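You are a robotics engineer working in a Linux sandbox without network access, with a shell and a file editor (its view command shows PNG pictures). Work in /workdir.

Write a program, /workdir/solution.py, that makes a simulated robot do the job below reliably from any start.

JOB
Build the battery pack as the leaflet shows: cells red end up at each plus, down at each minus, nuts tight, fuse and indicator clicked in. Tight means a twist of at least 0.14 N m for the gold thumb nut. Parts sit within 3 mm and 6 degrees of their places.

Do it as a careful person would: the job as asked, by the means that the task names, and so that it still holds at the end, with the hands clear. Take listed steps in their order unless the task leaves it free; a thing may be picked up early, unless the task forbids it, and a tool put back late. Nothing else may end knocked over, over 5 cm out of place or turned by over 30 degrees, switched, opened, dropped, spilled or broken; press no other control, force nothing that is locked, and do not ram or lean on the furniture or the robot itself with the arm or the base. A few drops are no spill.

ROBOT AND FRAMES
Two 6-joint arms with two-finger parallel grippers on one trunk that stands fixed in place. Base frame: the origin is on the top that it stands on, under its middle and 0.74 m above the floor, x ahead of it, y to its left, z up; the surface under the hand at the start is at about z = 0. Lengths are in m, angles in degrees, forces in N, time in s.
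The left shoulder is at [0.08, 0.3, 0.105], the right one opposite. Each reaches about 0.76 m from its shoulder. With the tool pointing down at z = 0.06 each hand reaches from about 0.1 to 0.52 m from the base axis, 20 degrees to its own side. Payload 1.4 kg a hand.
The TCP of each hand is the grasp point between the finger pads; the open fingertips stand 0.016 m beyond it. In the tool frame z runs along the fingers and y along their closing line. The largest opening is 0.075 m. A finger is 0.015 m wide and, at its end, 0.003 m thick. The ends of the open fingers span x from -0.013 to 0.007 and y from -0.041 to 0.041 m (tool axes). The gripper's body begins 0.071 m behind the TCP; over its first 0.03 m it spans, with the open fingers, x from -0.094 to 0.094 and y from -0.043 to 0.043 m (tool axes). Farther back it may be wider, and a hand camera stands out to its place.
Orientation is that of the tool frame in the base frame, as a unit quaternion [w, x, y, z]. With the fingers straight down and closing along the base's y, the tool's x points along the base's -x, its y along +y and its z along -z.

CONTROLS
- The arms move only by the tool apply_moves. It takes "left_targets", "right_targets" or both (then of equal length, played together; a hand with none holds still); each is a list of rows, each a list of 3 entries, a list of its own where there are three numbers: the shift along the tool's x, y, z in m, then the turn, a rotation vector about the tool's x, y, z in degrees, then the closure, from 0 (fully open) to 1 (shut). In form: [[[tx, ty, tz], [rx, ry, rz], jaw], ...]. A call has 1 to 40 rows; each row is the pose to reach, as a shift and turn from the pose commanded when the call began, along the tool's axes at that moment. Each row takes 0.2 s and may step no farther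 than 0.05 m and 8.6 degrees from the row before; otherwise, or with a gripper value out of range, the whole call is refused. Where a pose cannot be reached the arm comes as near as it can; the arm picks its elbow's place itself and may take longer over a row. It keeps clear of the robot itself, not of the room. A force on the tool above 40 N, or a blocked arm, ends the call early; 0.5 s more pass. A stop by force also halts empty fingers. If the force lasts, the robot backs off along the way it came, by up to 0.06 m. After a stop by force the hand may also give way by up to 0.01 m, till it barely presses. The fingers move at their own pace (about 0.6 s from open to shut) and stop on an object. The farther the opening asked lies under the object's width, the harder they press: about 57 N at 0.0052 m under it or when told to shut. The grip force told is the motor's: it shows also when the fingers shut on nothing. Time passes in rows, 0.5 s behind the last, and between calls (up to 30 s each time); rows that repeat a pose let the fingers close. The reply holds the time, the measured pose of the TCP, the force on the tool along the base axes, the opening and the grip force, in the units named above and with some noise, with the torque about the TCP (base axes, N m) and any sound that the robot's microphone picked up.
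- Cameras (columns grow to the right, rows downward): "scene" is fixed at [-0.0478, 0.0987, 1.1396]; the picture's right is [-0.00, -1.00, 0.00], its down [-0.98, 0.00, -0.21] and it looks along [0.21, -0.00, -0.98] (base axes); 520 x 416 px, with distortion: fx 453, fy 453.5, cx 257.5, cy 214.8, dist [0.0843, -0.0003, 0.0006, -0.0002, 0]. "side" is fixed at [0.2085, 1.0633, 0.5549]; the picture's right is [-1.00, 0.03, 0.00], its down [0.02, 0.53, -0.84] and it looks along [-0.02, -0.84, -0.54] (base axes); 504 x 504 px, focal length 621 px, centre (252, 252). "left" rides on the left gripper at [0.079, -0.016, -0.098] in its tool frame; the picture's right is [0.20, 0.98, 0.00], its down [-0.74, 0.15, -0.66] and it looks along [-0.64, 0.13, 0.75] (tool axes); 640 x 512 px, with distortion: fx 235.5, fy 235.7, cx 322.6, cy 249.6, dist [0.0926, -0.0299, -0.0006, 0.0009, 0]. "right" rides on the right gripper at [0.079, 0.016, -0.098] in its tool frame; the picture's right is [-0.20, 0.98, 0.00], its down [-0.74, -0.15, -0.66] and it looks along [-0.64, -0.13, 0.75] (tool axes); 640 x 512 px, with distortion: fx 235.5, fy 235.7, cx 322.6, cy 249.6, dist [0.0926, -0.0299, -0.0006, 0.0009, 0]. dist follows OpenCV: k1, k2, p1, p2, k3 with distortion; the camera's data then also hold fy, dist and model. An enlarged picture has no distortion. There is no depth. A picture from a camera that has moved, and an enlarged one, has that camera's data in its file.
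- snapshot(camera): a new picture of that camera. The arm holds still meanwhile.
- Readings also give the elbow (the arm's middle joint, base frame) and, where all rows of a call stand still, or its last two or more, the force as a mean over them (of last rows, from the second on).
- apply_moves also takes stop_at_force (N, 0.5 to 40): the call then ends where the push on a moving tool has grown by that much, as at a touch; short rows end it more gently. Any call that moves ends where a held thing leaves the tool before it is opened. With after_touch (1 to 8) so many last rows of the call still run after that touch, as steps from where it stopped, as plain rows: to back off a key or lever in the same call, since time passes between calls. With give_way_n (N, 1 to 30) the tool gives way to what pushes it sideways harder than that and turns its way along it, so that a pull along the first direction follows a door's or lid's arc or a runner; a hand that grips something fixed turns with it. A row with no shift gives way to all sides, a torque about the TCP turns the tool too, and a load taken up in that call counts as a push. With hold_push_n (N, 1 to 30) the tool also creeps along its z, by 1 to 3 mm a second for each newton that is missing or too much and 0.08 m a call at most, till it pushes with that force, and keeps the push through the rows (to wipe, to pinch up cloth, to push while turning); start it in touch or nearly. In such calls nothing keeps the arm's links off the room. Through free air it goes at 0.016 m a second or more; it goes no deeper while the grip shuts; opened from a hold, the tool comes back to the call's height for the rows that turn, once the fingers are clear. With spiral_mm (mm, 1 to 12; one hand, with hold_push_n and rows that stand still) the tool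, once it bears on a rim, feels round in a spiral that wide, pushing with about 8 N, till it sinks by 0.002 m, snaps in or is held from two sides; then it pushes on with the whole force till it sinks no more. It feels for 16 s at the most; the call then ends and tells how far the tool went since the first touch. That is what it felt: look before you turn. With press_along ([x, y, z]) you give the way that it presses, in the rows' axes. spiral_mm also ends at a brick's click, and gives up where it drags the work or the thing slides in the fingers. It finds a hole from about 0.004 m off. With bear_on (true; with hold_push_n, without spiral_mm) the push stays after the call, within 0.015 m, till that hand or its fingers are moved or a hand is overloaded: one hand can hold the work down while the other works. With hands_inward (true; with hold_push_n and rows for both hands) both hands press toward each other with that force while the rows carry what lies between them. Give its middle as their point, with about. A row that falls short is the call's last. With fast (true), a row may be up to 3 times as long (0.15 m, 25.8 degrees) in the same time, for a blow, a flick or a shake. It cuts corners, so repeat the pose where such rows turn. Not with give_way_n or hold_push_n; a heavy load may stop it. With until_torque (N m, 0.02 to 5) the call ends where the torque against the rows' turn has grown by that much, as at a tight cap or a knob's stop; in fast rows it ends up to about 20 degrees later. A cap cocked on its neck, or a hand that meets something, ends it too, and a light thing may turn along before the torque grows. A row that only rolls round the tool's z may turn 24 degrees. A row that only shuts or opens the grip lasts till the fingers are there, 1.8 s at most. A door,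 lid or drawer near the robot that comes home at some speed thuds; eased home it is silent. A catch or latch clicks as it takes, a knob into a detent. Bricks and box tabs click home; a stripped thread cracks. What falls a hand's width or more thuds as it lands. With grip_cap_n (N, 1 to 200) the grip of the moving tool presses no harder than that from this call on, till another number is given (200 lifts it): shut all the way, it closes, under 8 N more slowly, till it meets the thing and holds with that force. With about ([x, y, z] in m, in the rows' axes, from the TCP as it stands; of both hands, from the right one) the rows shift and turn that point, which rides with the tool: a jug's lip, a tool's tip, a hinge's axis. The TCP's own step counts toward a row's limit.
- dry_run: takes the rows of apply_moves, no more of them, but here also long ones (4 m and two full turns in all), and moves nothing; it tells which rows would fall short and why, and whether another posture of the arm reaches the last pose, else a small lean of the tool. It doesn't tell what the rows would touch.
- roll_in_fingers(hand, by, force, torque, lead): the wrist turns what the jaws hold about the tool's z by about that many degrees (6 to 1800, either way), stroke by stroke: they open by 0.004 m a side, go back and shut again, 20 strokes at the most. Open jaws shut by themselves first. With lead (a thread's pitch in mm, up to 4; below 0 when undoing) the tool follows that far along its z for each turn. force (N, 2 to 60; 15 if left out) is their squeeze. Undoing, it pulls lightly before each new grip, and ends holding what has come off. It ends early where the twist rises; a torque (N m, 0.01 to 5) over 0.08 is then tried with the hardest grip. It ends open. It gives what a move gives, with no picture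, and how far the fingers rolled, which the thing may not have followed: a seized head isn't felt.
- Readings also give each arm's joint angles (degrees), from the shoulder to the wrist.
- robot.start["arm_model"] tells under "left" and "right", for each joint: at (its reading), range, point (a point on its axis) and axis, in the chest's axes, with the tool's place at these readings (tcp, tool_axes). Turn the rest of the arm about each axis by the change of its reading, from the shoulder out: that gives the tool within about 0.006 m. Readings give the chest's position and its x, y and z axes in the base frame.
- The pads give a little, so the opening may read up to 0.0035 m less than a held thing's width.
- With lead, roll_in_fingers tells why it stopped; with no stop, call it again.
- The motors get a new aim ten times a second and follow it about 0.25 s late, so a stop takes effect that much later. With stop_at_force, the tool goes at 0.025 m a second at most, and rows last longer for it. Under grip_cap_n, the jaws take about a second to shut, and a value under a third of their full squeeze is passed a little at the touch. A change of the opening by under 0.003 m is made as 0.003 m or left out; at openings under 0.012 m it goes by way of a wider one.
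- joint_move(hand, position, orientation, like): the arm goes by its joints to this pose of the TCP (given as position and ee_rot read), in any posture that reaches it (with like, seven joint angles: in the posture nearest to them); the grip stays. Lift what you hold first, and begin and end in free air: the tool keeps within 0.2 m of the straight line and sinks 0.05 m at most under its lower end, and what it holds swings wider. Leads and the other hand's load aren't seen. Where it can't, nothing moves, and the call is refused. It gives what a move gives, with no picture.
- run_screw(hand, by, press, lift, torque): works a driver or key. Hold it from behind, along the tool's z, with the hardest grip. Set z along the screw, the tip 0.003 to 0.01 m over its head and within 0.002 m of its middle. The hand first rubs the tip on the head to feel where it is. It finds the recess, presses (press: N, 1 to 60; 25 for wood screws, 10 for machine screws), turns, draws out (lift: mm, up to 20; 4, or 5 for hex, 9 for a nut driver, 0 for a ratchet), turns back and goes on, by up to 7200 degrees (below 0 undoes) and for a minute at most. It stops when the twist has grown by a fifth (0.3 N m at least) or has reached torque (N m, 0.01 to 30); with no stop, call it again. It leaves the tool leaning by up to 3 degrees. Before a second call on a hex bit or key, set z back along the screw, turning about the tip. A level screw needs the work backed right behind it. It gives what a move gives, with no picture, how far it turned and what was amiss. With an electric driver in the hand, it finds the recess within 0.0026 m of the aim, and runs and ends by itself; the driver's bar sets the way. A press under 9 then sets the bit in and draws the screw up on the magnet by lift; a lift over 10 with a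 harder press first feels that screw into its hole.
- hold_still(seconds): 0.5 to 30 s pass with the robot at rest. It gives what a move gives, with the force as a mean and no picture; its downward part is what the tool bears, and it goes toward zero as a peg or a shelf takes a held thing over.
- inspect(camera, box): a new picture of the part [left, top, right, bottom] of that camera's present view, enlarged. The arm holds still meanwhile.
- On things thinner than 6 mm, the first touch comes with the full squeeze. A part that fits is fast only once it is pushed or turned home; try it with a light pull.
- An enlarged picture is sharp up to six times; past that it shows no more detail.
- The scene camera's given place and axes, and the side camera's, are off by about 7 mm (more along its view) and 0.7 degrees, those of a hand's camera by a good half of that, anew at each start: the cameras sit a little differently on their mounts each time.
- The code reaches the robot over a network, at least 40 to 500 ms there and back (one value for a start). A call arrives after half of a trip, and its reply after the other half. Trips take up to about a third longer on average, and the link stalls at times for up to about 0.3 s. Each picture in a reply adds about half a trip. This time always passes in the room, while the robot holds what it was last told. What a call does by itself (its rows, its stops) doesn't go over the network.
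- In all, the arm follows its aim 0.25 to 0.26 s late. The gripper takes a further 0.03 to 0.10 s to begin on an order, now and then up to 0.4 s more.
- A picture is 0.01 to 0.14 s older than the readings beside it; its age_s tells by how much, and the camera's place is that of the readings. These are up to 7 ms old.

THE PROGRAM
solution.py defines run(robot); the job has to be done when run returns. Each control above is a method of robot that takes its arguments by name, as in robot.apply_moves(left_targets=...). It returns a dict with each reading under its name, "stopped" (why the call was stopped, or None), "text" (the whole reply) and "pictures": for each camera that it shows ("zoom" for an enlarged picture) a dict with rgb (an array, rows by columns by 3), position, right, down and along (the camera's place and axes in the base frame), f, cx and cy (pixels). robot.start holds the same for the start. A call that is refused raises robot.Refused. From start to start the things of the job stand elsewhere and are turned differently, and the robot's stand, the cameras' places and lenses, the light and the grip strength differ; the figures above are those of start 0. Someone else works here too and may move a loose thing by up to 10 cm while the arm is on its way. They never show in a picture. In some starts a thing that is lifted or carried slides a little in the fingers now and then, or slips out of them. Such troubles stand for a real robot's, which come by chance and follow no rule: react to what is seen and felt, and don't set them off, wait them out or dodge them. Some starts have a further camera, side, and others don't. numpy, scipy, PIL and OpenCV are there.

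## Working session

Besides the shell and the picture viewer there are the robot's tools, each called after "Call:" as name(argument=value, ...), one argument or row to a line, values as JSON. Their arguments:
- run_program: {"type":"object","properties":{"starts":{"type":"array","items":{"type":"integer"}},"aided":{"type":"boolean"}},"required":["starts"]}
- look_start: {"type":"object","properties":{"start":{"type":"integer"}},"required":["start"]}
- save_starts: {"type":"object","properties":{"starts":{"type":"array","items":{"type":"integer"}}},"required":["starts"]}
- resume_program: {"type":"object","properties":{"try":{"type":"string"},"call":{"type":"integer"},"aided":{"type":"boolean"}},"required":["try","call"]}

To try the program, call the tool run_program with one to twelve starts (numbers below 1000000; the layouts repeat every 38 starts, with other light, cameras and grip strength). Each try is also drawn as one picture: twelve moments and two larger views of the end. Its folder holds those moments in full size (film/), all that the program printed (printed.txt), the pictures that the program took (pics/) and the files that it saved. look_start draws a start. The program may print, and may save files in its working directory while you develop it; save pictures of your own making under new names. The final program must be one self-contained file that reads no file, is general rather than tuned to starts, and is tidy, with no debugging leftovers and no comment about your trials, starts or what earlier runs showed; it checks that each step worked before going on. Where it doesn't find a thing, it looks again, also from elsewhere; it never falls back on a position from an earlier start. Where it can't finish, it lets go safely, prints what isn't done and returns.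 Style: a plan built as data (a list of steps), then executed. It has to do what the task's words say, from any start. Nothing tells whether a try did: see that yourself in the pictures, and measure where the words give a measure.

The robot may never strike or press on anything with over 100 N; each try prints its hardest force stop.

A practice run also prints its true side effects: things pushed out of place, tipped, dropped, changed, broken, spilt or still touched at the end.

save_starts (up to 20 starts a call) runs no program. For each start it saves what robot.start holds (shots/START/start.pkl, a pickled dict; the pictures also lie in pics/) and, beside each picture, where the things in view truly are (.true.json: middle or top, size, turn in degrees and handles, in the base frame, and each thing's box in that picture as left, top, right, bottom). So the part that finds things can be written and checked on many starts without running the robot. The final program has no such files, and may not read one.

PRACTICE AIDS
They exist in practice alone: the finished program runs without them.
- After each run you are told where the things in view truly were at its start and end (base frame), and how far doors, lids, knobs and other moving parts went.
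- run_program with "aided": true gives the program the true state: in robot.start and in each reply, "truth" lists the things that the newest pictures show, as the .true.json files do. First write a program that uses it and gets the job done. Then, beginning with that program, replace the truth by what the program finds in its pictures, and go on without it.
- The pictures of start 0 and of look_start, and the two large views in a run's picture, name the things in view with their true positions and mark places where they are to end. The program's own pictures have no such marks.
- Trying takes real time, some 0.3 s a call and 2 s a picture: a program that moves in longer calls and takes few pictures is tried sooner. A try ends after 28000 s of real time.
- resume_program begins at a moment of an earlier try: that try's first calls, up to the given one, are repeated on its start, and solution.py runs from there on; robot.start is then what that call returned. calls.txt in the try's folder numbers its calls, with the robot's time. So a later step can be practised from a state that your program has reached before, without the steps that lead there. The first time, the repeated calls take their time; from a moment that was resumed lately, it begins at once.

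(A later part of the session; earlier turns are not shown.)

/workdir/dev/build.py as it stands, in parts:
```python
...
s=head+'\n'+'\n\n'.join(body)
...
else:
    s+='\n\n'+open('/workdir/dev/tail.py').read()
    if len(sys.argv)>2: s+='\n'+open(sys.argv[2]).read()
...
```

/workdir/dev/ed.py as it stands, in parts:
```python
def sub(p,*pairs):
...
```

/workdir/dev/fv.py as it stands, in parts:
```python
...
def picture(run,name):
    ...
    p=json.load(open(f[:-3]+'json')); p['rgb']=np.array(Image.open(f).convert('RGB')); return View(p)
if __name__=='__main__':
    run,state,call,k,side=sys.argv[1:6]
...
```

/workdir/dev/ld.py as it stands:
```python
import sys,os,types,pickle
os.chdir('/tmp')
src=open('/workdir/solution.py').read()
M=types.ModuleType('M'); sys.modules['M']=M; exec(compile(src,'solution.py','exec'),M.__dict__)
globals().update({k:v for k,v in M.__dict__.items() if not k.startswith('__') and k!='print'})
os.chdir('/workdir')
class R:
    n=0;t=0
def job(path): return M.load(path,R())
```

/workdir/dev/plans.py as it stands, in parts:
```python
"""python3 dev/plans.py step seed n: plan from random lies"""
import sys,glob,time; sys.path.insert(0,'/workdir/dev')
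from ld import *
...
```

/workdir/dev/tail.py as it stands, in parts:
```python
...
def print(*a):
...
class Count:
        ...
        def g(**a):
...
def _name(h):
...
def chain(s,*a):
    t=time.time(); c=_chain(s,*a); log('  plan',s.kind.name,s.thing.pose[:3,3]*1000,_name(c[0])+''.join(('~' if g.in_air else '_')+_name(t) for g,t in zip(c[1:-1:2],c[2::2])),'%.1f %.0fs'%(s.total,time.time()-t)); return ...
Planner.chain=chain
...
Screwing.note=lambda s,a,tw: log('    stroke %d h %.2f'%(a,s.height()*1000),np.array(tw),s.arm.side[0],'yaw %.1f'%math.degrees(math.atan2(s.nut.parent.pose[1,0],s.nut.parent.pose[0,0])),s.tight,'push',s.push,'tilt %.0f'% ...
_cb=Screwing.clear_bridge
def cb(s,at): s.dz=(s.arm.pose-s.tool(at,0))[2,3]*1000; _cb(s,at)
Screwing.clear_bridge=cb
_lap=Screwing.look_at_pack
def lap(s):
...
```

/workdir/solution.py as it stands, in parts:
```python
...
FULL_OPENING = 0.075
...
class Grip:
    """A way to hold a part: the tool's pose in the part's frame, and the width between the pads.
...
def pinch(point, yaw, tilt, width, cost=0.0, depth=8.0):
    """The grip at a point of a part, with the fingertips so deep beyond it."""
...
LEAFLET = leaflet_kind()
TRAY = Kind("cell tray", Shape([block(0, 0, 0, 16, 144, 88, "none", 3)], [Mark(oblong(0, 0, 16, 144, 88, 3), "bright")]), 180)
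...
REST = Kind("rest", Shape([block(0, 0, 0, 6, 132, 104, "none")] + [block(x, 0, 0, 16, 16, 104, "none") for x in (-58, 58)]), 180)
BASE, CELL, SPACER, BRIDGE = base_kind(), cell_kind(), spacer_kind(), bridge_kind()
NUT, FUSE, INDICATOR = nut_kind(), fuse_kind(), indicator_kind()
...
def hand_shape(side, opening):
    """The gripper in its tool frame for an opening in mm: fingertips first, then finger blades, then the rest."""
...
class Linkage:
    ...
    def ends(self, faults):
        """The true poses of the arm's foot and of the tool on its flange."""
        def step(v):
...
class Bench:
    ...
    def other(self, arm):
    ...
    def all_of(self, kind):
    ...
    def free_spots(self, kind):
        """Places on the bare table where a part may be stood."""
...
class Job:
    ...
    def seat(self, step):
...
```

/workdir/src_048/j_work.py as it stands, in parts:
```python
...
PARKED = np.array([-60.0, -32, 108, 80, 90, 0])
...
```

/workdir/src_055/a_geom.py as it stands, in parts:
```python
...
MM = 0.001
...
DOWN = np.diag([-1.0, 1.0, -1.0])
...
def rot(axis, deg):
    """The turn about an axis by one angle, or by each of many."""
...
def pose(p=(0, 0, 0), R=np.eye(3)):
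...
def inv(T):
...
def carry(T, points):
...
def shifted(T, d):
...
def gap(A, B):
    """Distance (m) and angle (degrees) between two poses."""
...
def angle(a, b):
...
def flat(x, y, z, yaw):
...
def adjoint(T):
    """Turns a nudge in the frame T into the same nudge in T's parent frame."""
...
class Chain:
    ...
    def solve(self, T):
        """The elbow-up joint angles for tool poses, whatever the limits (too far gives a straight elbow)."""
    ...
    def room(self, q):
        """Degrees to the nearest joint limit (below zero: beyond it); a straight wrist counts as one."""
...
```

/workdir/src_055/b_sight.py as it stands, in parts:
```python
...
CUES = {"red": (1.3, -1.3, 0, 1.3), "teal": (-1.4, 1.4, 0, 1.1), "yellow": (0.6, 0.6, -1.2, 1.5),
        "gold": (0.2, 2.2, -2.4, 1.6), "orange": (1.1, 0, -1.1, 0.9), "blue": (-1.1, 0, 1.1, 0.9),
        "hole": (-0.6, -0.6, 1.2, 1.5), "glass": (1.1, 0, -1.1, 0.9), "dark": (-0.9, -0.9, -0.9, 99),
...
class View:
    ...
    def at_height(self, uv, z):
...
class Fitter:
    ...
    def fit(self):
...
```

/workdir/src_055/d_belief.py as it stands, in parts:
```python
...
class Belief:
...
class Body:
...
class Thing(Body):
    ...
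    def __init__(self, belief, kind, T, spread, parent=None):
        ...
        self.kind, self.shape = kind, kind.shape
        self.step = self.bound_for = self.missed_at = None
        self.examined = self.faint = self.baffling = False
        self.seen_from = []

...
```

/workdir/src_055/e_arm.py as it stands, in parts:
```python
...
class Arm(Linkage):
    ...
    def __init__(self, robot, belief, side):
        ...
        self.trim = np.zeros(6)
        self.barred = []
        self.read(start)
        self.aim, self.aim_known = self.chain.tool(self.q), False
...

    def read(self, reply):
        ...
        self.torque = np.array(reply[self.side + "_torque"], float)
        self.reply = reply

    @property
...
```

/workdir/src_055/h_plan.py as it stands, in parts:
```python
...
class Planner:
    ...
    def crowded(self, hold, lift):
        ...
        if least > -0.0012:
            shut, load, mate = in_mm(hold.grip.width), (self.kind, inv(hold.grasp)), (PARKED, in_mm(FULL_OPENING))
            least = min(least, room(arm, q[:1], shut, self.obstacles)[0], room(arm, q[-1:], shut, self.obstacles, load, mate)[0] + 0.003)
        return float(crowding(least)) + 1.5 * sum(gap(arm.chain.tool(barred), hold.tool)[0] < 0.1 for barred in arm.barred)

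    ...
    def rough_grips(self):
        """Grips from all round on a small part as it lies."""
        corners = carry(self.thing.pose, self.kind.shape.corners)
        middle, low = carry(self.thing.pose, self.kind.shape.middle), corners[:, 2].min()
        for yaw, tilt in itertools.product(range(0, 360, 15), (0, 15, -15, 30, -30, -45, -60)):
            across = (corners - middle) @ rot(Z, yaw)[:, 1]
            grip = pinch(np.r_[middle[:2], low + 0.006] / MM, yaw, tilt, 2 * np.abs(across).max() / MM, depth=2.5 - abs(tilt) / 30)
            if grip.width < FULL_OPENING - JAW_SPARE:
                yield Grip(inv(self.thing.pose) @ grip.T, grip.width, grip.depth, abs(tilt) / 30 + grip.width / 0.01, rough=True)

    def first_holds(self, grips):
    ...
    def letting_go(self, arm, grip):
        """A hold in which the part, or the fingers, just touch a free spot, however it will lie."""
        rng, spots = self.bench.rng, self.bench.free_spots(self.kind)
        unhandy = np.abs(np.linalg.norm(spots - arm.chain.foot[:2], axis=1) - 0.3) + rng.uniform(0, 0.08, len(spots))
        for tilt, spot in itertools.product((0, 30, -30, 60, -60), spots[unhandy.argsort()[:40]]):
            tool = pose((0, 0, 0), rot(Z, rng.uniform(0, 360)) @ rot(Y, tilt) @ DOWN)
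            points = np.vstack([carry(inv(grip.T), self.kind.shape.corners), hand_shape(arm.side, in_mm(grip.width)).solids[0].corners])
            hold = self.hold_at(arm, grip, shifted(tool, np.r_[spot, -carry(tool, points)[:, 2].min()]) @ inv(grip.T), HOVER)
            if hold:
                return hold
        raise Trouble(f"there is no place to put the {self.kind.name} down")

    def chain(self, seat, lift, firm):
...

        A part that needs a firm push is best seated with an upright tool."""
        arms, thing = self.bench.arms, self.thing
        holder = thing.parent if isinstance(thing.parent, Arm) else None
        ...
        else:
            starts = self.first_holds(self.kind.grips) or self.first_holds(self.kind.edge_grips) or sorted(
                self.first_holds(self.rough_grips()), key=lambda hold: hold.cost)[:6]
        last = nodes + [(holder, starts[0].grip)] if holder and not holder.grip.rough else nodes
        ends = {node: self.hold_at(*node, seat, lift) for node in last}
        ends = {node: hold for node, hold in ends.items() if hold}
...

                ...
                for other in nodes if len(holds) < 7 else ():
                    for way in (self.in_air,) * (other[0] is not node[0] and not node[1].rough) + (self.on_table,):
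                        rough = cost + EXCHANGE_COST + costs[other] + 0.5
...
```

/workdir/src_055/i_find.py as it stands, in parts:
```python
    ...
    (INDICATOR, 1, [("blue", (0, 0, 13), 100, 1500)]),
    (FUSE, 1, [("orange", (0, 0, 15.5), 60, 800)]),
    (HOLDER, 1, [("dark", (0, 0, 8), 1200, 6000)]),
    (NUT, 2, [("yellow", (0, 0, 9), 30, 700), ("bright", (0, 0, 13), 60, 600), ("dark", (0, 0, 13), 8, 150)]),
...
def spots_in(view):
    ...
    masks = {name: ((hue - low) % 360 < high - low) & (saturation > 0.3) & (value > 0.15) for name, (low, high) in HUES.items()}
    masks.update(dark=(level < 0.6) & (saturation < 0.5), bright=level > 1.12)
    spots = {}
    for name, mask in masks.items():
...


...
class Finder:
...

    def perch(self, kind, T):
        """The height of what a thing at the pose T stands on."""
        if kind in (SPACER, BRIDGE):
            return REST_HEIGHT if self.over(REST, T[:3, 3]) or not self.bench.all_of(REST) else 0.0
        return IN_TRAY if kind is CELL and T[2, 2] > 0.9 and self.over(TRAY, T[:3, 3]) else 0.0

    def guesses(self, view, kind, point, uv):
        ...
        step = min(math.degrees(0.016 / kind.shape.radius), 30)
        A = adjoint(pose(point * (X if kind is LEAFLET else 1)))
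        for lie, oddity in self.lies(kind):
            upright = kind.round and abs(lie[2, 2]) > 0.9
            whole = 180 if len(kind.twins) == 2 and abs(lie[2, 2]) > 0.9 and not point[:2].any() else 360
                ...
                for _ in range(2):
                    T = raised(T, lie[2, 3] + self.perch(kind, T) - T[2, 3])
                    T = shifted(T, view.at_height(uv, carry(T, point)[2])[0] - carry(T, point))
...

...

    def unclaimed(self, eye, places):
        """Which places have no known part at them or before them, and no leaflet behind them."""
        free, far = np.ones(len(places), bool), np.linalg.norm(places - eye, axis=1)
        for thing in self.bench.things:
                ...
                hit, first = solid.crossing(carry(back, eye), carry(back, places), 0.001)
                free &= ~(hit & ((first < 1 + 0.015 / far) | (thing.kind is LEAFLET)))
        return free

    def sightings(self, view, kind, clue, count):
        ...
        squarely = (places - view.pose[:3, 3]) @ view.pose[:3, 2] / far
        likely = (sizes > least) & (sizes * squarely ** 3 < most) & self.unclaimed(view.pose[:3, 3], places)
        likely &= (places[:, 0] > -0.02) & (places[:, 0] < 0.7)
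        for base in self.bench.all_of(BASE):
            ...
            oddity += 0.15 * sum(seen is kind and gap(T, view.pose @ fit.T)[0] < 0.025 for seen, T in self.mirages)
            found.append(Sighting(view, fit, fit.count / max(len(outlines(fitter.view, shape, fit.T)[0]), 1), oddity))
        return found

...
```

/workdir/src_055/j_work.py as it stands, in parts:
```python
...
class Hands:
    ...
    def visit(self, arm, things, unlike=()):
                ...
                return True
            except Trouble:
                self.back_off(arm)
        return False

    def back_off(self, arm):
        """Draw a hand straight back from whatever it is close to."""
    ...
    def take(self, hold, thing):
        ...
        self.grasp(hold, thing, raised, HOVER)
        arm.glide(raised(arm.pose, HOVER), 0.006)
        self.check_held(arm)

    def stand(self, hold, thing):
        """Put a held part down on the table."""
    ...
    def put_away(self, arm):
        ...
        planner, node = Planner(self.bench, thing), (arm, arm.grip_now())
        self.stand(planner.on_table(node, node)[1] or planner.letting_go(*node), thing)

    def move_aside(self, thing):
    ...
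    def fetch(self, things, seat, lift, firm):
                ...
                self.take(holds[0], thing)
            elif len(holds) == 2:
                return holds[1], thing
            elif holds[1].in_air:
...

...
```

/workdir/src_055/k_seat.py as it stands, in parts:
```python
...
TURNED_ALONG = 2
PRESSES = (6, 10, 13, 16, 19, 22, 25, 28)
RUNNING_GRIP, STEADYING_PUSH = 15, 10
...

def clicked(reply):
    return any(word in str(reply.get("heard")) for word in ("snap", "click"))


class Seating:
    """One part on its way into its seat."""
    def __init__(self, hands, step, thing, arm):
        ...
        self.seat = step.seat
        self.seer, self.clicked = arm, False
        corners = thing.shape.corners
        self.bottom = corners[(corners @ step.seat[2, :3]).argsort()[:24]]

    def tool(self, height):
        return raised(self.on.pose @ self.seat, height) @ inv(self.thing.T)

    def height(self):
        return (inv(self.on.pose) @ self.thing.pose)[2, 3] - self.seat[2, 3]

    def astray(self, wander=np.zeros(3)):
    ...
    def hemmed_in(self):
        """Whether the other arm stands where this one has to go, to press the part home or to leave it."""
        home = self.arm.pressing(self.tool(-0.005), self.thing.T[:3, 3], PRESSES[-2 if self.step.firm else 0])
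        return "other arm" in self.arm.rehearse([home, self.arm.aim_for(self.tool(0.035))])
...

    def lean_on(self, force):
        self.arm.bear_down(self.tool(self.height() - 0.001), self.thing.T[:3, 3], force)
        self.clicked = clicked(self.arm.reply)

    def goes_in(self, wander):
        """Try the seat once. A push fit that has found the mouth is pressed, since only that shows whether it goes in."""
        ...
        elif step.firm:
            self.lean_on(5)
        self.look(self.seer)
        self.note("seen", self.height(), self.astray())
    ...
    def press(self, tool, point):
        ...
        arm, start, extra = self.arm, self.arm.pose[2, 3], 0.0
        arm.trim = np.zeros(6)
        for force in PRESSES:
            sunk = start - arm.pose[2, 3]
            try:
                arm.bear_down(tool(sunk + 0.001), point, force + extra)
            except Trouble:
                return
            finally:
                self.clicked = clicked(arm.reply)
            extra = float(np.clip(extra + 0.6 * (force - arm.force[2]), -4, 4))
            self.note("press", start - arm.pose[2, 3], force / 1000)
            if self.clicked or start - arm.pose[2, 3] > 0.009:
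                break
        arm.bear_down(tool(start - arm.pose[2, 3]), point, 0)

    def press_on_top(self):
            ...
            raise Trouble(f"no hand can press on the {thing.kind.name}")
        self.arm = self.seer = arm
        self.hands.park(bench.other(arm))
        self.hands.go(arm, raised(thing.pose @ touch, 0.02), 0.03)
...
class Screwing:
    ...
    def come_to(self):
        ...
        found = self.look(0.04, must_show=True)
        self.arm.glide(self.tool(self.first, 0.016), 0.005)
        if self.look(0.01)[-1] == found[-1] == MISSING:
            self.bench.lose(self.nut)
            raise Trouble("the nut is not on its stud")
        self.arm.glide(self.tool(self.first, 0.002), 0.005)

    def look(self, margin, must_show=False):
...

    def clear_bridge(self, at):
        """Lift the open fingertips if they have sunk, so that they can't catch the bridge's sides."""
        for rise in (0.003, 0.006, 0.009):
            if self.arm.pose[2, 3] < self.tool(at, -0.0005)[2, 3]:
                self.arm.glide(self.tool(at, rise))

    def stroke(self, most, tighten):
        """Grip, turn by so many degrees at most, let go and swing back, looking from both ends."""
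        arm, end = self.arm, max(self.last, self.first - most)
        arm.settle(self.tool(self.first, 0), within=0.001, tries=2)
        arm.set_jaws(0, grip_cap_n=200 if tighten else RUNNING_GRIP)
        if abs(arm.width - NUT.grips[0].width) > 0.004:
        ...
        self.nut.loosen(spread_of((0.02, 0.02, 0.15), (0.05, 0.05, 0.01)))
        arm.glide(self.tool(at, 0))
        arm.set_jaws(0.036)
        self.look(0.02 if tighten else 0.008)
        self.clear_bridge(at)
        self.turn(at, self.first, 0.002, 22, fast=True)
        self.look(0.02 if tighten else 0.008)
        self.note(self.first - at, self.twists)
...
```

View /workdir/view/m.png

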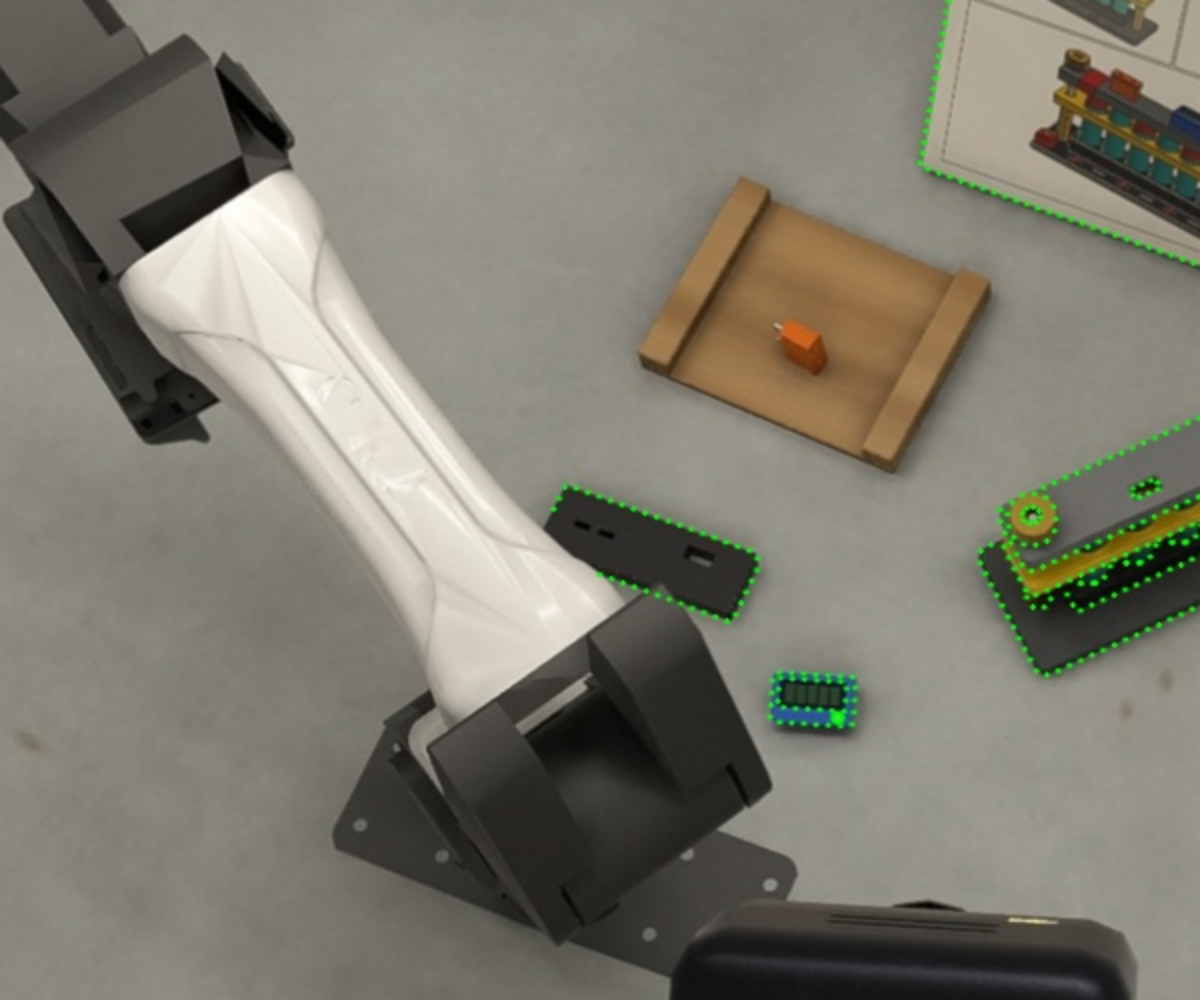

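```bash
cd /workdir; cat > /tmp/e.py <<'EOF'
import sys; sys.path.insert(0,'/workdir/dev')
from ed import sub
# --- strokes
sub('src/k_seat.py',
'''    def clear_bridge(self, at):
        """Lift the open fingertips if they have sunk, so that they can't catch the bridge's sides."""
        for rise in (0.003, 0.006, 0.009):
            if self.arm.pose[2, 3] < self.tool(at, -0.0005)[2, 3]:
                self.arm.glide(self.tool(at, rise))

''','''    def come_level(self, at, rise, within):
        self.arm.glide(self.tool(at, rise), 0.005)
        self.arm.settle(self.tool(at, rise), within=within, tries=2)

''',
'''        """Grip, turn by so many degrees at most, let go and swing back, looking from both ends."""
''','''        """Grip, turn by so many degrees at most, let go and swing back well over the bridge, looking from both ends."""
''',
'''        arm.settle(self.tool(self.first, 0), within=0.001, tries=2)
''','''        self.come_level(self.first, 0, 0.001)
''',
'''        arm.trim = np.zeros(6)
        at = self.wrench(end)''','''        trim, arm.trim = arm.trim, np.zeros(6)
        at = self.wrench(end)''',
'''        arm.glide(self.tool(at, 0))
        arm.set_jaws(0.036)
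        self.look(0.02 if tighten else 0.008)
        self.clear_bridge(at)
        self.turn(at, self.first, 0.002, 22, fast=True)
''','''        arm.trim = trim
        arm.glide(self.tool(at, 0))
        arm.set_jaws(0.036)
        self.look(0.02 if tighten else 0.008)
        self.come_level(at, 0.004, 0.002)
        self.turn(at, self.first, 0.004, 22, fast=True)
''',
'''        self.arm.glide(self.tool(self.first, 0.016), 0.005)
''','''        self.come_level(self.first, 0.016, 0.0015)
''',
'''            raise Trouble("the nut is not on its stud")
        self.arm.glide(self.tool(self.first, 0.002), 0.005)
''','''            raise Trouble("the nut is not on its stud")
''',
# --- clicks
'''def clicked(reply):
    return any(word in str(reply.get("heard")) for word in ("snap", "click"))


''','',
'''        self.seer, self.clicked = arm, False
''','''        self.seer = arm
''',
'''        self.bottom = corners[(corners @ step.seat[2, :3]).argsort()[:24]]
''','''        self.bottom = corners[(corners @ step.seat[2, :3]).argsort()[:24]]
        for each in self.bench.arms:
            each.heard = ""

    @property
    def clicked(self):
        return self.step.firm and any(word in self.arm.heard for word in ("snap", "click"))
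''',
'''    def lean_on(self, force):
        self.arm.bear_down(self.tool(self.height() - 0.001), self.thing.T[:3, 3], force)
        self.clicked = clicked(self.arm.reply)

''','',
'''            self.lean_on(5)
''','''            self.arm.bear_down(self.tool(self.height() - 0.001), self.thing.T[:3, 3], 5)
''',
'''        except Trouble:
            if arm.held:
                self.bench.misgivings''','''        except Trouble:
            if arm.held and self.clicked:
                return
            if arm.held:
                self.bench.misgivings''',
'''        for force in PRESSES:
            sunk = start - arm.pose[2, 3]
            try:
                arm.bear_down(tool(sunk + 0.001), point, force + extra)
            except Trouble:
                return
            finally:
                self.clicked = clicked(arm.reply)
            extra = float(np.clip(extra + 0.6 * (force - arm.force[2]), -4, 4))
            self.note("press", start - arm.pose[2, 3], force / 1000)
            if self.clicked or start - arm.pose[2, 3] > 0.009:
                break
        arm.bear_down(tool(start - arm.pose[2, 3]), point, 0)
''','''        with contextlib.suppress(Trouble):
            for force in PRESSES:
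                arm.bear_down(tool(start - arm.pose[2, 3] + 0.001), point, force + extra)
                extra = float(np.clip(extra + 0.6 * (force - arm.force[2]), -4, 4))
                self.note("press", start - arm.pose[2, 3], force / 1000)
                if self.clicked or start - arm.pose[2, 3] > 0.009:
                    break
            arm.bear_down(tool(start - arm.pose[2, 3]), point, 0)
''',
'PRESSES = (6, 10, 13, 16, 19, 22, 25, 28)','PRESSES = (6, 10, 13, 16, 19, 22, 25, 28, 31)',
'PRESSES[-2 if self.step.firm else 0]','PRESSES[-3 if self.step.firm else 0]')
sub('src/e_arm.py','''        self.barred = []
''','''        self.barred, self.heard = [], ""
''','''        self.reply = reply
''','''        self.reply, self.heard = reply, str(reply.get("heard") or self.heard)
''')
sub('dev/tail.py','''_cb=Screwing.clear_bridge
def cb(s,at): s.dz=(s.arm.pose-s.tool(at,0))[2,3]*1000; _cb(s,at)
Screwing.clear_bridge=cb
''','''_cb=Screwing.come_level
def cb(s,at,rise,w):
    if rise==0.004: s.dz=(s.arm.pose-s.tool(at,0))[2,3]*1000
    _cb(s,at,rise,w)
Screwing.come_level=cb
''',"""'%.1f %.0fs'%(s.total,time.time()-t)""","""'rough'*c[0].grip.rough,'%.1f %.0fs'%(getattr(s,'total',0),time.time()-t)""")
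# --- rough moves
sub('src/h_plan.py',
'''            shut, load, mate = in_mm(hold.grip.width), (self.kind, inv(hold.grasp)), (PARKED, in_mm(FULL_OPENING))
''','''            drawn_out = hold.grip.rough and np.allclose(hold.place, self.thing.pose)
            load = None if drawn_out else (self.kind, inv(hold.grasp))
            shut, mate = in_mm(hold.grip.width), (PARKED, in_mm(FULL_OPENING))
''',
'''        """Grips from all round on a small part as it lies."""
        corners = carry(self.thing.pose, self.kind.shape.corners)
        middle, low = carry(self.thing.pose, self.kind.shape.middle), corners[:, 2].min()
        for yaw, tilt in itertools.product(range(0, 360, 15), (0, 15, -15, 30, -30, -45, -60)):
            across = (corners - middle) @ rot(Z, yaw)[:, 1]
            grip = pinch(np.r_[middle[:2], low + 0.006] / MM, yaw, tilt, 2 * np.abs(across).max() / MM, depth=2.5 - abs(tilt) / 30)
            if grip.width < FULL_OPENING - JAW_SPARE:
                yield Grip(inv(self.thing.pose) @ grip.T, grip.width, grip.depth, abs(tilt) / 30 + grip.width / 0.01, rough=True)
''','''        """Grips from all round on a part as it lies: at its middle, and near the ends of a long one."""
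        shape, T = self.kind.shape, self.thing.pose
        corners, axis, reach = carry(T, shape.corners), T[:3, shape.half.argmax()], shape.half.max() - 0.008
        yaws = math.degrees(math.atan2(axis[1], axis[0])) + np.arange(0, 360, 15)
        for along, yaw, tilt in itertools.product((0, reach, -reach)[:1 + 2 * (reach > 0.02)], yaws, (0, 15, -15, 30, -30, -45, -60)):
            middle = self.thing.middle + along * axis
            width = 2 * np.abs((corners - middle) @ rot(Z, yaw)[:, 1]).max()
            grip = pinch(np.r_[middle[:2], corners[:, 2].min() + 0.006] / MM, yaw, tilt, width / MM, depth=2.5 - abs(tilt) / 30)
            if width < FULL_OPENING - JAW_SPARE:
                yield Grip(inv(T) @ grip.T, width, grip.depth, abs(tilt) / 30 + width / 0.01 + abs(along) / 0.03, rough=True)
''',
'''        """A hold in which the part, or the fingers, just touch a free spot, however it will lie."""
        rng, spots = self.bench.rng, self.bench.free_spots(self.kind)
        unhandy = np.abs(np.linalg.norm(spots - arm.chain.foot[:2], axis=1) - 0.3) + rng.uniform(0, 0.08, len(spots))
        for tilt, spot in itertools.product((0, 30, -30, 60, -60), spots[unhandy.argsort()[:40]]):
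            tool = pose((0, 0, 0), rot(Z, rng.uniform(0, 360)) @ rot(Y, tilt) @ DOWN)
            points = np.vstack([carry(inv(grip.T), self.kind.shape.corners), hand_shape(arm.side, in_mm(grip.width)).solids[0].corners])
            hold = self.hold_at(arm, grip, shifted(tool, np.r_[spot, -carry(tool, points)[:, 2].min()]) @ inv(grip.T), HOVER)
            if hold:
                return hold
        raise Trouble(f"there is no place to put the {self.kind.name} down")
''','''        """A hold in which the part, or the fingers, just touch a free spot: near, handy, and tipped towards a good lie."""
        kind, held, spots = self.kind, inv(grip.T), self.bench.free_spots(self.kind)
        unhandy = np.maximum(np.abs(np.linalg.norm(spots - arm.chain.foot[:2], axis=1) - 0.27) - 0.09, 0)
        far = 25 * np.linalg.norm(spots - self.thing.middle[:2], axis=1) + 80 * unhandy + self.bench.rng.uniform(0, 0.5, len(spots))
        ups = [(rest @ twin)[2, :3] for rest in kind.rests[:1 if kind is FUSE else None] for twin in kind.twins]
        fingertips = hand_shape(arm.side, in_mm(grip.width + JAW_SPARE)).solids[:2]
        points = np.vstack([carry(held, kind.shape.corners)] + [solid.corners for solid in fingertips])
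        leans = [rot(Y, tilt) @ rot(X, side) @ DOWN for tilt in range(-60, 61, 20) for side in (0, 45, -45)]
        options = []
        for lean, yaw in itertools.product([arm.pose[:3, :3]] + leans, range(0, 360, 20)):
            tool = pose(R=rot(Z, yaw) @ lean)
            shifts = np.c_[spots - carry(tool @ held, kind.shape.middle)[:2], np.full(len(spots), -carry(tool, points)[:, 2].min())]
            cost = far + strain(arm.chain.room(arm.chain.solve(shifted(tool, shifts))) - 3)
            cost += min(angle((tool @ held)[2, :3], up) for up in ups) / 15 + gap(tool, arm.pose)[1] / 60
            options += [(cost[k], shifted(tool, shifts[k]) @ held) for k in cost.argsort()[:4] if np.isfinite(cost[k])]
        for _, place in sorted(options, key=lambda option: option[0])[:200]:
            if hold := self.hold_at(arm, grip, place, HOVER):
                return hold
        raise Trouble(f"there is no place to put the {kind.name} down")
''',
'''        A part that needs a firm push is best seated with an upright tool."""
''','''        A part that needs a firm push is best seated with an upright tool. A rough hold comes alone."""
''',
'''            starts = self.first_holds(self.kind.grips) or self.first_holds(self.kind.edge_grips) or sorted(
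                self.first_holds(self.rough_grips()), key=lambda hold: hold.cost)[:6]
        last = nodes + [(holder, starts[0].grip)] if holder and not holder.grip.rough else nodes
''','''            starts = self.first_holds(self.kind.grips) or self.first_holds(self.kind.edge_grips) or self.first_holds(self.rough_grips())
        if starts and starts[0].grip.rough:
            return [min(starts, key=lambda hold: hold.cost)]
        last = nodes + [(holder, starts[0].grip)] if holder else nodes
''',
'''(other[0] is not node[0] and not node[1].rough)''','''(other[0] is not node[0])''')
sub('src/j_work.py',
'''        arm.glide(raised(arm.pose, HOVER), 0.006)
        self.check_held(arm)

    def stand''','''        arm.glide(raised(arm.pose, 0.008 if hold.grip.rough else HOVER), 0.006)
        self.check_held(arm)

    def stand''',
'''        self.stand(planner.on_table(node, node)[1] or planner.letting_go(*node), thing)
''','''        self.stand(not arm.grip.rough and planner.on_table(node, node)[1] or planner.letting_go(*node), thing)
''',
'''            elif len(holds) == 2:
''','''            elif holds[0].grip.rough:
                self.put_away(thing.parent)
            elif len(holds) == 2:
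''')
# --- finder
sub('src/b_sight.py','"orange": (1.1, 0, -1.1, 0.9)','"orange": (1.1, 0, -1.1, 1.3)')
sub('src/i_find.py',
'''    (FUSE, 1, [("orange", (0, 0, 15.5), 60, 800)]),
''','''    (FUSE, 1, [("orange", (0, 0, 15.5), 60, 800), ("vivid", (0, 0, 15.5), 60, 800)]),
''',
'''    masks.update(dark=(level < 0.6) & (saturation < 0.5), bright=level > 1.12)
''','''    masks.update(dark=(level < 0.6) & (saturation < 0.5), bright=level > 1.12, vivid=masks["orange"] & (saturation > 0.72))
''',
'''    def perch(self, kind, T):
        """The height of what a thing at the pose T stands on."""
        if kind in (SPACER, BRIDGE):
            return REST_HEIGHT if self.over(REST, T[:3, 3]) or not self.bench.all_of(REST) else 0.0
        return IN_TRAY if kind is CELL and T[2, 2] > 0.9 and self.over(TRAY, T[:3, 3]) else 0.0
''','''    def level(self, view, uv):
        """The height of the top on which a fallen part lies that is seen at a pixel."""
        tops = [0.0]
        for thing in self.bench.things:
            for solid in thing.shape.solids if thing.kind in (BASE, BRIDGE, *FIXTURES[1:]) else ():
                top, low, high = carry(thing.pose, solid.corners)[:, 2].max(), solid.corners.min(0), solid.corners.max(0)
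                point = carry(inv(thing.pose), view.at_height(uv, top + 0.008))[0]
                if ((low < point) & (point < high) & (high - low > 0.015))[:2].all():
                    tops.append(top)
        return max(tops)

    def perch(self, kind, T, level):
        """The height of what a thing at the pose T stands on."""
        if kind in (SPACER, BRIDGE):
            return REST_HEIGHT if self.over(REST, T[:3, 3]) or not self.bench.all_of(REST) else 0.0
        if kind in (CELL, FUSE) and T[2, 2] > 0.9:
            return IN_TRAY if self.over(TRAY, T[:3, 3]) else 0.0
        return level
''',
'''        A = adjoint(pose(point * (X if kind is LEAFLET else 1)))
''','''        A = adjoint(pose(point * (X if kind is LEAFLET else 1)))
        level = self.level(view, uv) if self.disturbed and kind.grips else 0.0
''','self.perch(kind, T) - T[2, 3]','self.perch(kind, T, level) - T[2, 3]',
'''    def unclaimed(self, eye, places):
        """Which places have no known part at them or before them, and no leaflet behind them."""
''','''    def unclaimed(self, eye, places, plain):
        """Which places have no known part at them or before them, and no leaflet behind them; plain cues claim nothing."""
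''',
'''                free &= ~(hit & ((first < 1 + 0.015 / far) | (thing.kind is LEAFLET)))
''','''                free &= ~(hit & ((first < 1 + 0.015 / far) & (solid.cue not in plain) | (thing.kind is LEAFLET)))
''',
'''        likely = (sizes > least) & (sizes * squarely ** 3 < most) & self.unclaimed(view.pose[:3, 3], places)
''','''        plain = ("any", "dark") if self.disturbed and colour not in ("dark", "bright") else ()
        likely = (sizes > least) & (sizes * squarely ** 3 < most) & self.unclaimed(view.pose[:3, 3], places, plain)
''',
'''            found.append(Sighting(view''','''            oddity += 0.1 * any(lost.kind is kind is BASE and gap(lost.pose, view.pose @ fit.T)[1] > 110 for lost in self.bench.lost)
            found.append(Sighting(view''')
EOF
python3 /tmp/e.py; grep -n "def shifted" -A3 src/a_geom.py; grep -n "^def pose" -A8 src/a_geom.py; cat dev/plans.py; python3 dev/build.py clean; OMP_NUM_THREADS=1 python3 dev/lint.py solution.py; python3 dev/build.py
```

```text
59:def shifted(T, d):
60-    return pose(T[..., :3, 3] + d, T[..., :3, :3])
61-
62-
39:def pose(p=(0, 0, 0), R=np.eye(3)):
40-    p, R = np.asarray(p, float), np.asarray(R, float)
41-    T = np.zeros(np.broadcast_shapes(p.shape[:-1], R.shape[:-2]) + (4, 4))
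42-    T[..., :3, :3], T[..., :3, 3], T[..., 3, 3] = R, p, 1
43-    return T
44-
45-
46-def spin(axis, deg):
47-    return pose(R=rot(axis, deg))
"""python3 dev/plans.py step seed n: plan from random lies"""
import sys,glob,time; sys.path.insert(0,'/workdir/dev')
from ld import *
k,seed,n=map(int,sys.argv[1:4]); rng=np.random.default_rng(seed)
files=sorted(glob.glob('/workdir/runs/04[1-8]_*/s%d_*.pkl'%k)); step=make_plan()[k]
for i in range(n):
  for r,rest in enumerate(step.kind.rests):
    f=files[rng.integers(len(files))]; j=job(f); b=j.bench; b.misgivings=[]
    th=j.loose(step.kind)[0]
    if th.parent: continue
    base=b.all_of(BASE)[0]
    for _ in range(500):
        w=rng.random(); p=th.pose[:2,3]*w+base.pose[:2,3]*(1-w)+rng.normal(0,.05,2)
        T=flat(*p,0,rng.uniform(0,360))@rest
        pts=carry(T,step.kind.skin)
        if p[0]>.05 and nearest(pts[None],np.zeros(1),b.obstacles([th])+b.feet())[0]>0.001: break
    th.reset(T,np.eye(6)*1e-6); t=time.time()
    try: c=j.hands.first_chain([th],b.all_of(step.on)[0].pose@step.seat,step.clear,step.firm)[0]; res=M._name(c[0])+''.join(('~' if g.in_air else '_')+M._name(t) for g,t in zip(c[1:-1:2],c[2::2]))
    except Trouble as e: res='FAIL '+str(e)
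    print(step.kind.name,r,f.split('/')[3],(p*1000).round(),res,'%.0fs'%(time.time()-t),flush=True)
2950 lines
undefined []
unused ['run']
methods never used ['click_in', 'screw_on']
attrs never read []
long lines []
3101 lines
```

```bash
cd /workdir; cat > dev/rough.py <<'EOF'
"""python3 dev/rough.py: offline test of moving parts aside"""
import sys,glob,time; sys.path.insert(0,'/workdir/dev')
from ld import *
def patch(j):
    for t in j.bench.things: t.__dict__.setdefault('baffling',False); t.__dict__.setdefault('faint',False); t.__dict__.setdefault('missed_at',None)
    for a in j.bench.arms: a.moved_to(PARKED.copy()); a.barred=[]; a.heard=''
def names(c): return M._name(c[0])+''.join(('~' if g.in_air else '_')+M._name(t) for g,t in zip(c[1:-1:2],c[2::2]))
def plan(j,th,step):
    b=j.bench
    for b.berth in BERTHS:
        try: return Planner(b,th).chain(b.all_of(step.on)[0].pose@step.seat,step.clear,step.firm)
        except Trouble as e: pass
def trial(j,th,step,tag):
    b=j.bench; t=time.time(); c=plan(j,th,step); p0=th.middle.copy(); T0=th.pose.copy()
    if c and not c[0].grip.rough: print(tag,(p0*1000).round(),'proper',names(c),'%.0fs'%(time.time()-t),flush=True); return
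    if not c:
        p=Planner(b,th); hs=p.first_holds([*th.kind.grips,*th.kind.edge_grips,*p.rough_grips()])
        if not hs: print(tag,(p0*1000).round(),'NO HOLD',flush=True); return
        c=[min(hs,key=lambda h:h.cost)]; tag+=' baffled'
    h=c[0]; arm=h.arm
    arm.moved_to(arm.readings_for(raised(h.tool,0.008 if h.grip.rough else HOVER))); arm.width=h.grip.width
    th.reset(inv(h.grasp),np.eye(6)*1e-8,arm); arm.held,arm.grip=th,h.grip
    p=Planner(b,th); node=(arm,arm.grip_now()); t1=time.time()
    try:
        put=not h.grip.rough and p.on_table(node,node)[1] or p.letting_go(*node)
        legs=b.route(arm,arm.readings_for(raised(put.tool,HOVER)),arm.opening)
    except Trouble as e: print(tag,(p0*1000).round(),'FAIL',e,flush=True); return
    top=max(arm.chain.tool(q)[:,2,3].max() for q,_,_ in legs); t2=time.time()-t1
    th.reset(put.place@put.twin,np.eye(6)*1e-8); arm.held=None; arm.moved_to(PARKED.copy())
    tip=angle(T0[2,:3],th.pose[2,:3]); c2=plan(j,th,step) if tip<20 else None
    print(tag,(p0*1000).round(),'berth %.3f'%b.berth,arm.side,'rough'*h.grip.rough,'w %.1f'%(h.grip.width*1000),'->',(th.middle*1000).round(),'moved %.0f tipped %.0f turn %.0f top %.0f'%(np.linalg.norm(th.middle-p0)*1000,tip,gap(h.tool,put.tool)[1],top*1000),'then',c2 and names(c2)+' rough'*c2[0].grip.rough,'%.0fs %.0fs'%(t2,time.time()-t),flush=True)
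if __name__=='__main__':
  if len(sys.argv)==1:
    for run,k in (('055_start94',5),('055_start85',11),('055_start75',11),('055_start66',11),('055_start72',11),('055_start76',12),('053_start67',11)):
        j=job(glob.glob('/workdir/runs/%s/s%d_*.pkl'%(run,k))[0]); patch(j); step=make_plan()[k]
        trial(j,j.loose(step.kind)[0],step,run)
  else:
    k,seed,n,r=map(int,sys.argv[1:5]); where=sys.argv[5]; rng=np.random.default_rng(seed)
    files=sorted(glob.glob('/workdir/runs/05[35]_*/s%d_*.pkl'%k)); step=make_plan()[k]
    for i in range(n):
        f=files[rng.integers(len(files))]; j=job(f); patch(j); b=j.bench; b.misgivings=[]
        th=j.loose(step.kind)[0]
        if th.parent: continue
        for _ in range(2000):
            a=rng.uniform(-100,100); z=0
            p={'foot':b.feet()[rng.integers(2)][1][:2,3]+rng.uniform(.04,.12)*rot(Z,a)[:2,0],'any':rng.uniform([.1,-.35],[.45,.35]),'far':rng.uniform([.42,-.35],[.55,.35])}.get(where)
            if p is None:
                on=b.all_of({'rest':REST,'tray':TRAY,'plate':BASE,'bridge':BRIDGE,'holder':HOLDER}[where])[0]
                p=carry(on.pose,on.shape.middle+on.shape.half*rng.uniform(-.9,.9,3))[:2]; z=on.pose[2,3]+{'rest':.006,'tray':.016,'plate':.008,'bridge':.01,'holder':.01}[where]+.0003
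            T=flat(*p,z,rng.uniform(0,360))@step.kind.rests[r]
            pts=carry(T,step.kind.skin)
            if p[0]>.05 and nearest(pts[None],np.zeros(1),b.obstacles([th]))[0]>0 and nearest(pts[None],np.zeros(1),b.feet())[0]>-0.004: break
        th.reset(T,np.eye(6)*1e-8); trial(j,th,step,f.split('/')[3])
EOF
OMP_NUM_THREADS=1 python3 dev/rough.py 2>&1 | tail -20 &
cat > /tmp/t.py <<'EOF'
import sys; sys.path.insert(0,'/workdir/dev')
from fv import *
import glob
for name in ('f1155.jpg','f1467.jpg'):
    j=job(glob.glob('/workdir/runs/055_start85/s11_*.pkl')[0]); b=j.bench
    v=picture('055_start85',name); arm=b.arms[0]; arm.moved_to(arm.chain.solve(v.told@inv(CAMERA_MOUNTS['left']))); v.name='left'; v.pose=arm.camera.pose
    b.lose(b.all_of(FUSE)[0]); v=j.finder.prepared(v)
    for clue in INVENTORY[7][2]:
        print(name,clue[0],[(round(s.merit,2),(v.pose@s.fit.T)[2,:3].round(1),(carry(v.pose@s.fit.T,FUSE.shape.middle)*1000).round()) for s in sorted(j.finder.sightings(v,FUSE,clue,1),key=lambda s:-s.merit)[:4]])
EOF
OMP_NUM_THREADS=1 python3 /tmp/t.py; wait
```

```text
f1155.jpg orange []
f1155.jpg vivid [(0.89, array([-1., -0., -0.]), array([317., 313.,  20.])), (0.81, array([0. , 0.1, 1. ]), array([316., 310.,  16.])), (0.81, array([0. , 0.1, 1. ]), array([316., 310.,  16.])), (0.78, array([-0.,  0.,  1.]), array([316., 310.,  16.]))]
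f1467.jpg orange [(0.89, array([-1. ,  0. ,  0.1]), array([316., 316.,  19.])), (0.89, array([-1. ,  0. ,  0.1]), array([316., 316.,  19.])), (0.51, array([-1. , -0. , -0.1]), array([315., 309.,  19.])), (0.47, array([-0.1,  0.1, -1. ]), array([322., 310.,  18.]))]
f1467.jpg vivid [(0.89, array([-1. ,  0. ,  0.1]), array([316., 316.,  19.])), (0.89, array([-1. ,  0. ,  0.1]), array([316., 316.,  19.])), (0.42, array([-0.1,  1. ,  0.2]), array([324., 309.,  10.])), (0.37, array([-0.1,  0.1, -1. ]), array([320., 312.,  20.]))]
055_start94 [123. 316.   9.] berth 0.009 left rough w 18.1 -> [230. 370.   9.] moved 120 tipped 0 turn 0 top 55 then L-90@32~R+165@11 0s 8s
055_start85 [ 65. 445.   4.] berth 0.009 left rough w 33.7 -> [130. 490.   5.] moved 79 tipped 0 turn 0 top 57 then L+47@17 0s 20s
055_start75 [153. 348.   4.] proper L-55@17_L+90@13~Rf-10@19 14s
055_start66 [150. 336.   4.] berth 0.009 left rough w 24.3 -> [190. 430.   5.] moved 102 tipped 0 turn 0 top 52 then L+90@13~Rf-20@19 0s 10s
055_start72 [148. 269.   4.] berth 0.009 left rough w 24.4 -> [230. 290.   5.] moved 84 tipped 0 turn 0 top 53 then L+90@13~Rf-10@19 0s 5s
055_start76 [135. 253.   8.] berth 0.009 left rough w 43.4 -> [250. 330.   8.] moved 139 tipped 0 turn 0 top 77 then L+0@13 0s 2s
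053_start67 [103. 155.   4.] berth 0.009 left rough w 30.1 -> [110.  70.   5.] moved 85 tipped 0 turn 0 top 56 then L+40@18 0s 9s
```

```bash
cd /workdir && wc -l src/*.py solution.py && ls runs | tail -5
```

```text
   187 src/a_geom.py
   378 src/b_sight.py
   190 src/c_parts.py
   178 src/d_belief.py
   171 src/e_arm.py
   250 src/f_bench.py
   202 src/g_eyes.py
   273 src/h_plan.py
   270 src/i_find.py
   228 src/j_work.py
   368 src/k_seat.py
   280 src/l_job.py
  3100 solution.py
  6075 total
055_start78
055_start81
055_start85
055_start88
055_start94
```

```bash
cd /workdir && export OMP_NUM_THREADS=1 && (timeout 250 python3 dev/rough.py 11 0 4 1 any 2>&1 | tail -30) & (cd /workdir && export OMP_NUM_THREADS=1 && timeout 250 python3 dev/rough.py 5 0 4 2 foot 2>&1 | tail -30); wait
```

```text
055_start81 [ 167. -288.    9.] proper R-60@30~L+150@10 3s
055_start88 [ 123. -272.    9.] berth 0.009 right rough w 18.1 -> [ 230. -230.    9.] moved 115 tipped 0 turn 0 top 55 then R+90@32~L+0@53~R+165@11 0s 11s
055_start74 [ 129. -350.    9.] berth 0.009 right rough w 18.1 -> [ 230. -370.    9.] moved 103 tipped 0 turn 0 top 54 then R-90@32~L+150@10 0s 7s
053_start54 [ 173. -252.    9.] proper R+120@34 2s
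055_start78 baffled [205. -54.  13.] berth -0.003 right rough w 9.5 -> [270. -50.  18.] moved 65 tipped 57 turn 57 top 71 then None 1s 24s
055_start61 baffled [449. 337.  13.] FAIL there is no place to put the fuse down
055_start74 baffled [ 284. -133.   13.] berth -0.003 right rough w 9.5 -> [310. -70.  18.] moved 68 tipped 57 turn 57 top 63 then None 1s 23s
055_start61 baffled [ 375. -182.   13.] berth -0.003 right rough w 9.5 -> [ 310. -210.   18.] moved 71 tipped 57 turn 57 top 55 then None 1s 14s
```

```bash
cd /workdir && grep -v -E '^\s*[0-9.]+ +(find|creep|pack)' runs/055_start61/log.txt | grep -n -i -E -B3 -A3 'no way found|would meet|does not go|not clicked' | cut -c1-220 | head -90
```

```text
245-c439 t640     gripped w 17.0 F 57
246-c442 t643     look l cel 0.99/108 d0.1 a0.2
247-c442 t643   plan cell [ 290.57 -122.11   90.09] L+0@51~R+150@10 7.1 2s
248:c446 t650    !! apply_moves {'left hand out of reach, approached as far as the arm can': 'row 1 (row 1: the arm would meet the other arm; short by 0.017 m and 2.0 degrees)'} None
249:c446 t650 >>> cell red end down at minus 3: the left arm was stopped: row 1 (row 1: the arm would meet the other arm; short by 0.017 m and 2.0 degrees)
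250:c450 t655    !! apply_moves {'left hand out of reach, approached as far as the arm can': 'row 1 (row 1: the arm would meet the other arm; short by 0.005 m and 0.0 degrees)'} None
251-c450 t655   plan cell [ 290.25 -120.24   89.02] L+0@51~R+150@10 7.1 2s
252-c452 t657    !! balk left 1 [ 87.47  23.24  85.25  41.15 151.21  -5.1 ] [ 225.91 -107.12  174.46]
253-c455 t663     look l cel 0.98/107 d0.1 a0.1
--
940-c1997 t2727     press 4.0 28.00 F [-0.7 -0.6 26. ]
941-c1999 t2731     look l ind 0.91/68 d0.4 a0.0; bas 0.73/47 d0.0 a0.0; bri 0.91/142 d0.0 a0.0; nut 0.86/41 d0.0 a0.0
942-c1999 t2731     firm 5.0 0.93 F [1.1 1.9 3.9]
943:c2000 t2734 >>> indicator clicked in: the indicator does not go in
944-c2004 t2739   plan indicator [325.19 -49.74 117.87] R-1@13 1.0 0s
945-c2009 t2745     look r ind 0.99/192 d0.2 a0.0
946-c2010 t2745     look r ind 0.93/115 d0.1 a0.0; bas 0.99/359 d1.1 a0.2; bri 0.99/190 d0.1 a0.0; nut 0.94/50 d0.1 a0.0
--
964-c2032 t2777     firm 1.8 2.28 F [-0.4 -1.1  2.1]
965-c2035 t2782     look r ind 0.92/188 d1.4 a0.2; bas 0.95/270 d0.6 a0.1; bri 0.99/182 d0.3 a0.1; nut 0.85/77 d0.1 a0.0
966-c2035 t2782     home 1.4 0.64 F [0.3 0.4 0.4]
967:c2035 t2782 >>> indicator clicked in: the indicator has not clicked in
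968-c2042 t2793     look r ind 0.92/195 d1.1 a0.4; bas 0.98/183 d0.4 a0.1; bri 0.97/172 d0.4 a0.1; nut 0.80/84 d0.4 a0.1
969-c2049 t2803     press 0.2 6.00 F [-0.8 -0.2  7. ]
970-c2050 t2805     press 1.0 10.00 F [-0.1  0.3  9.1]
```

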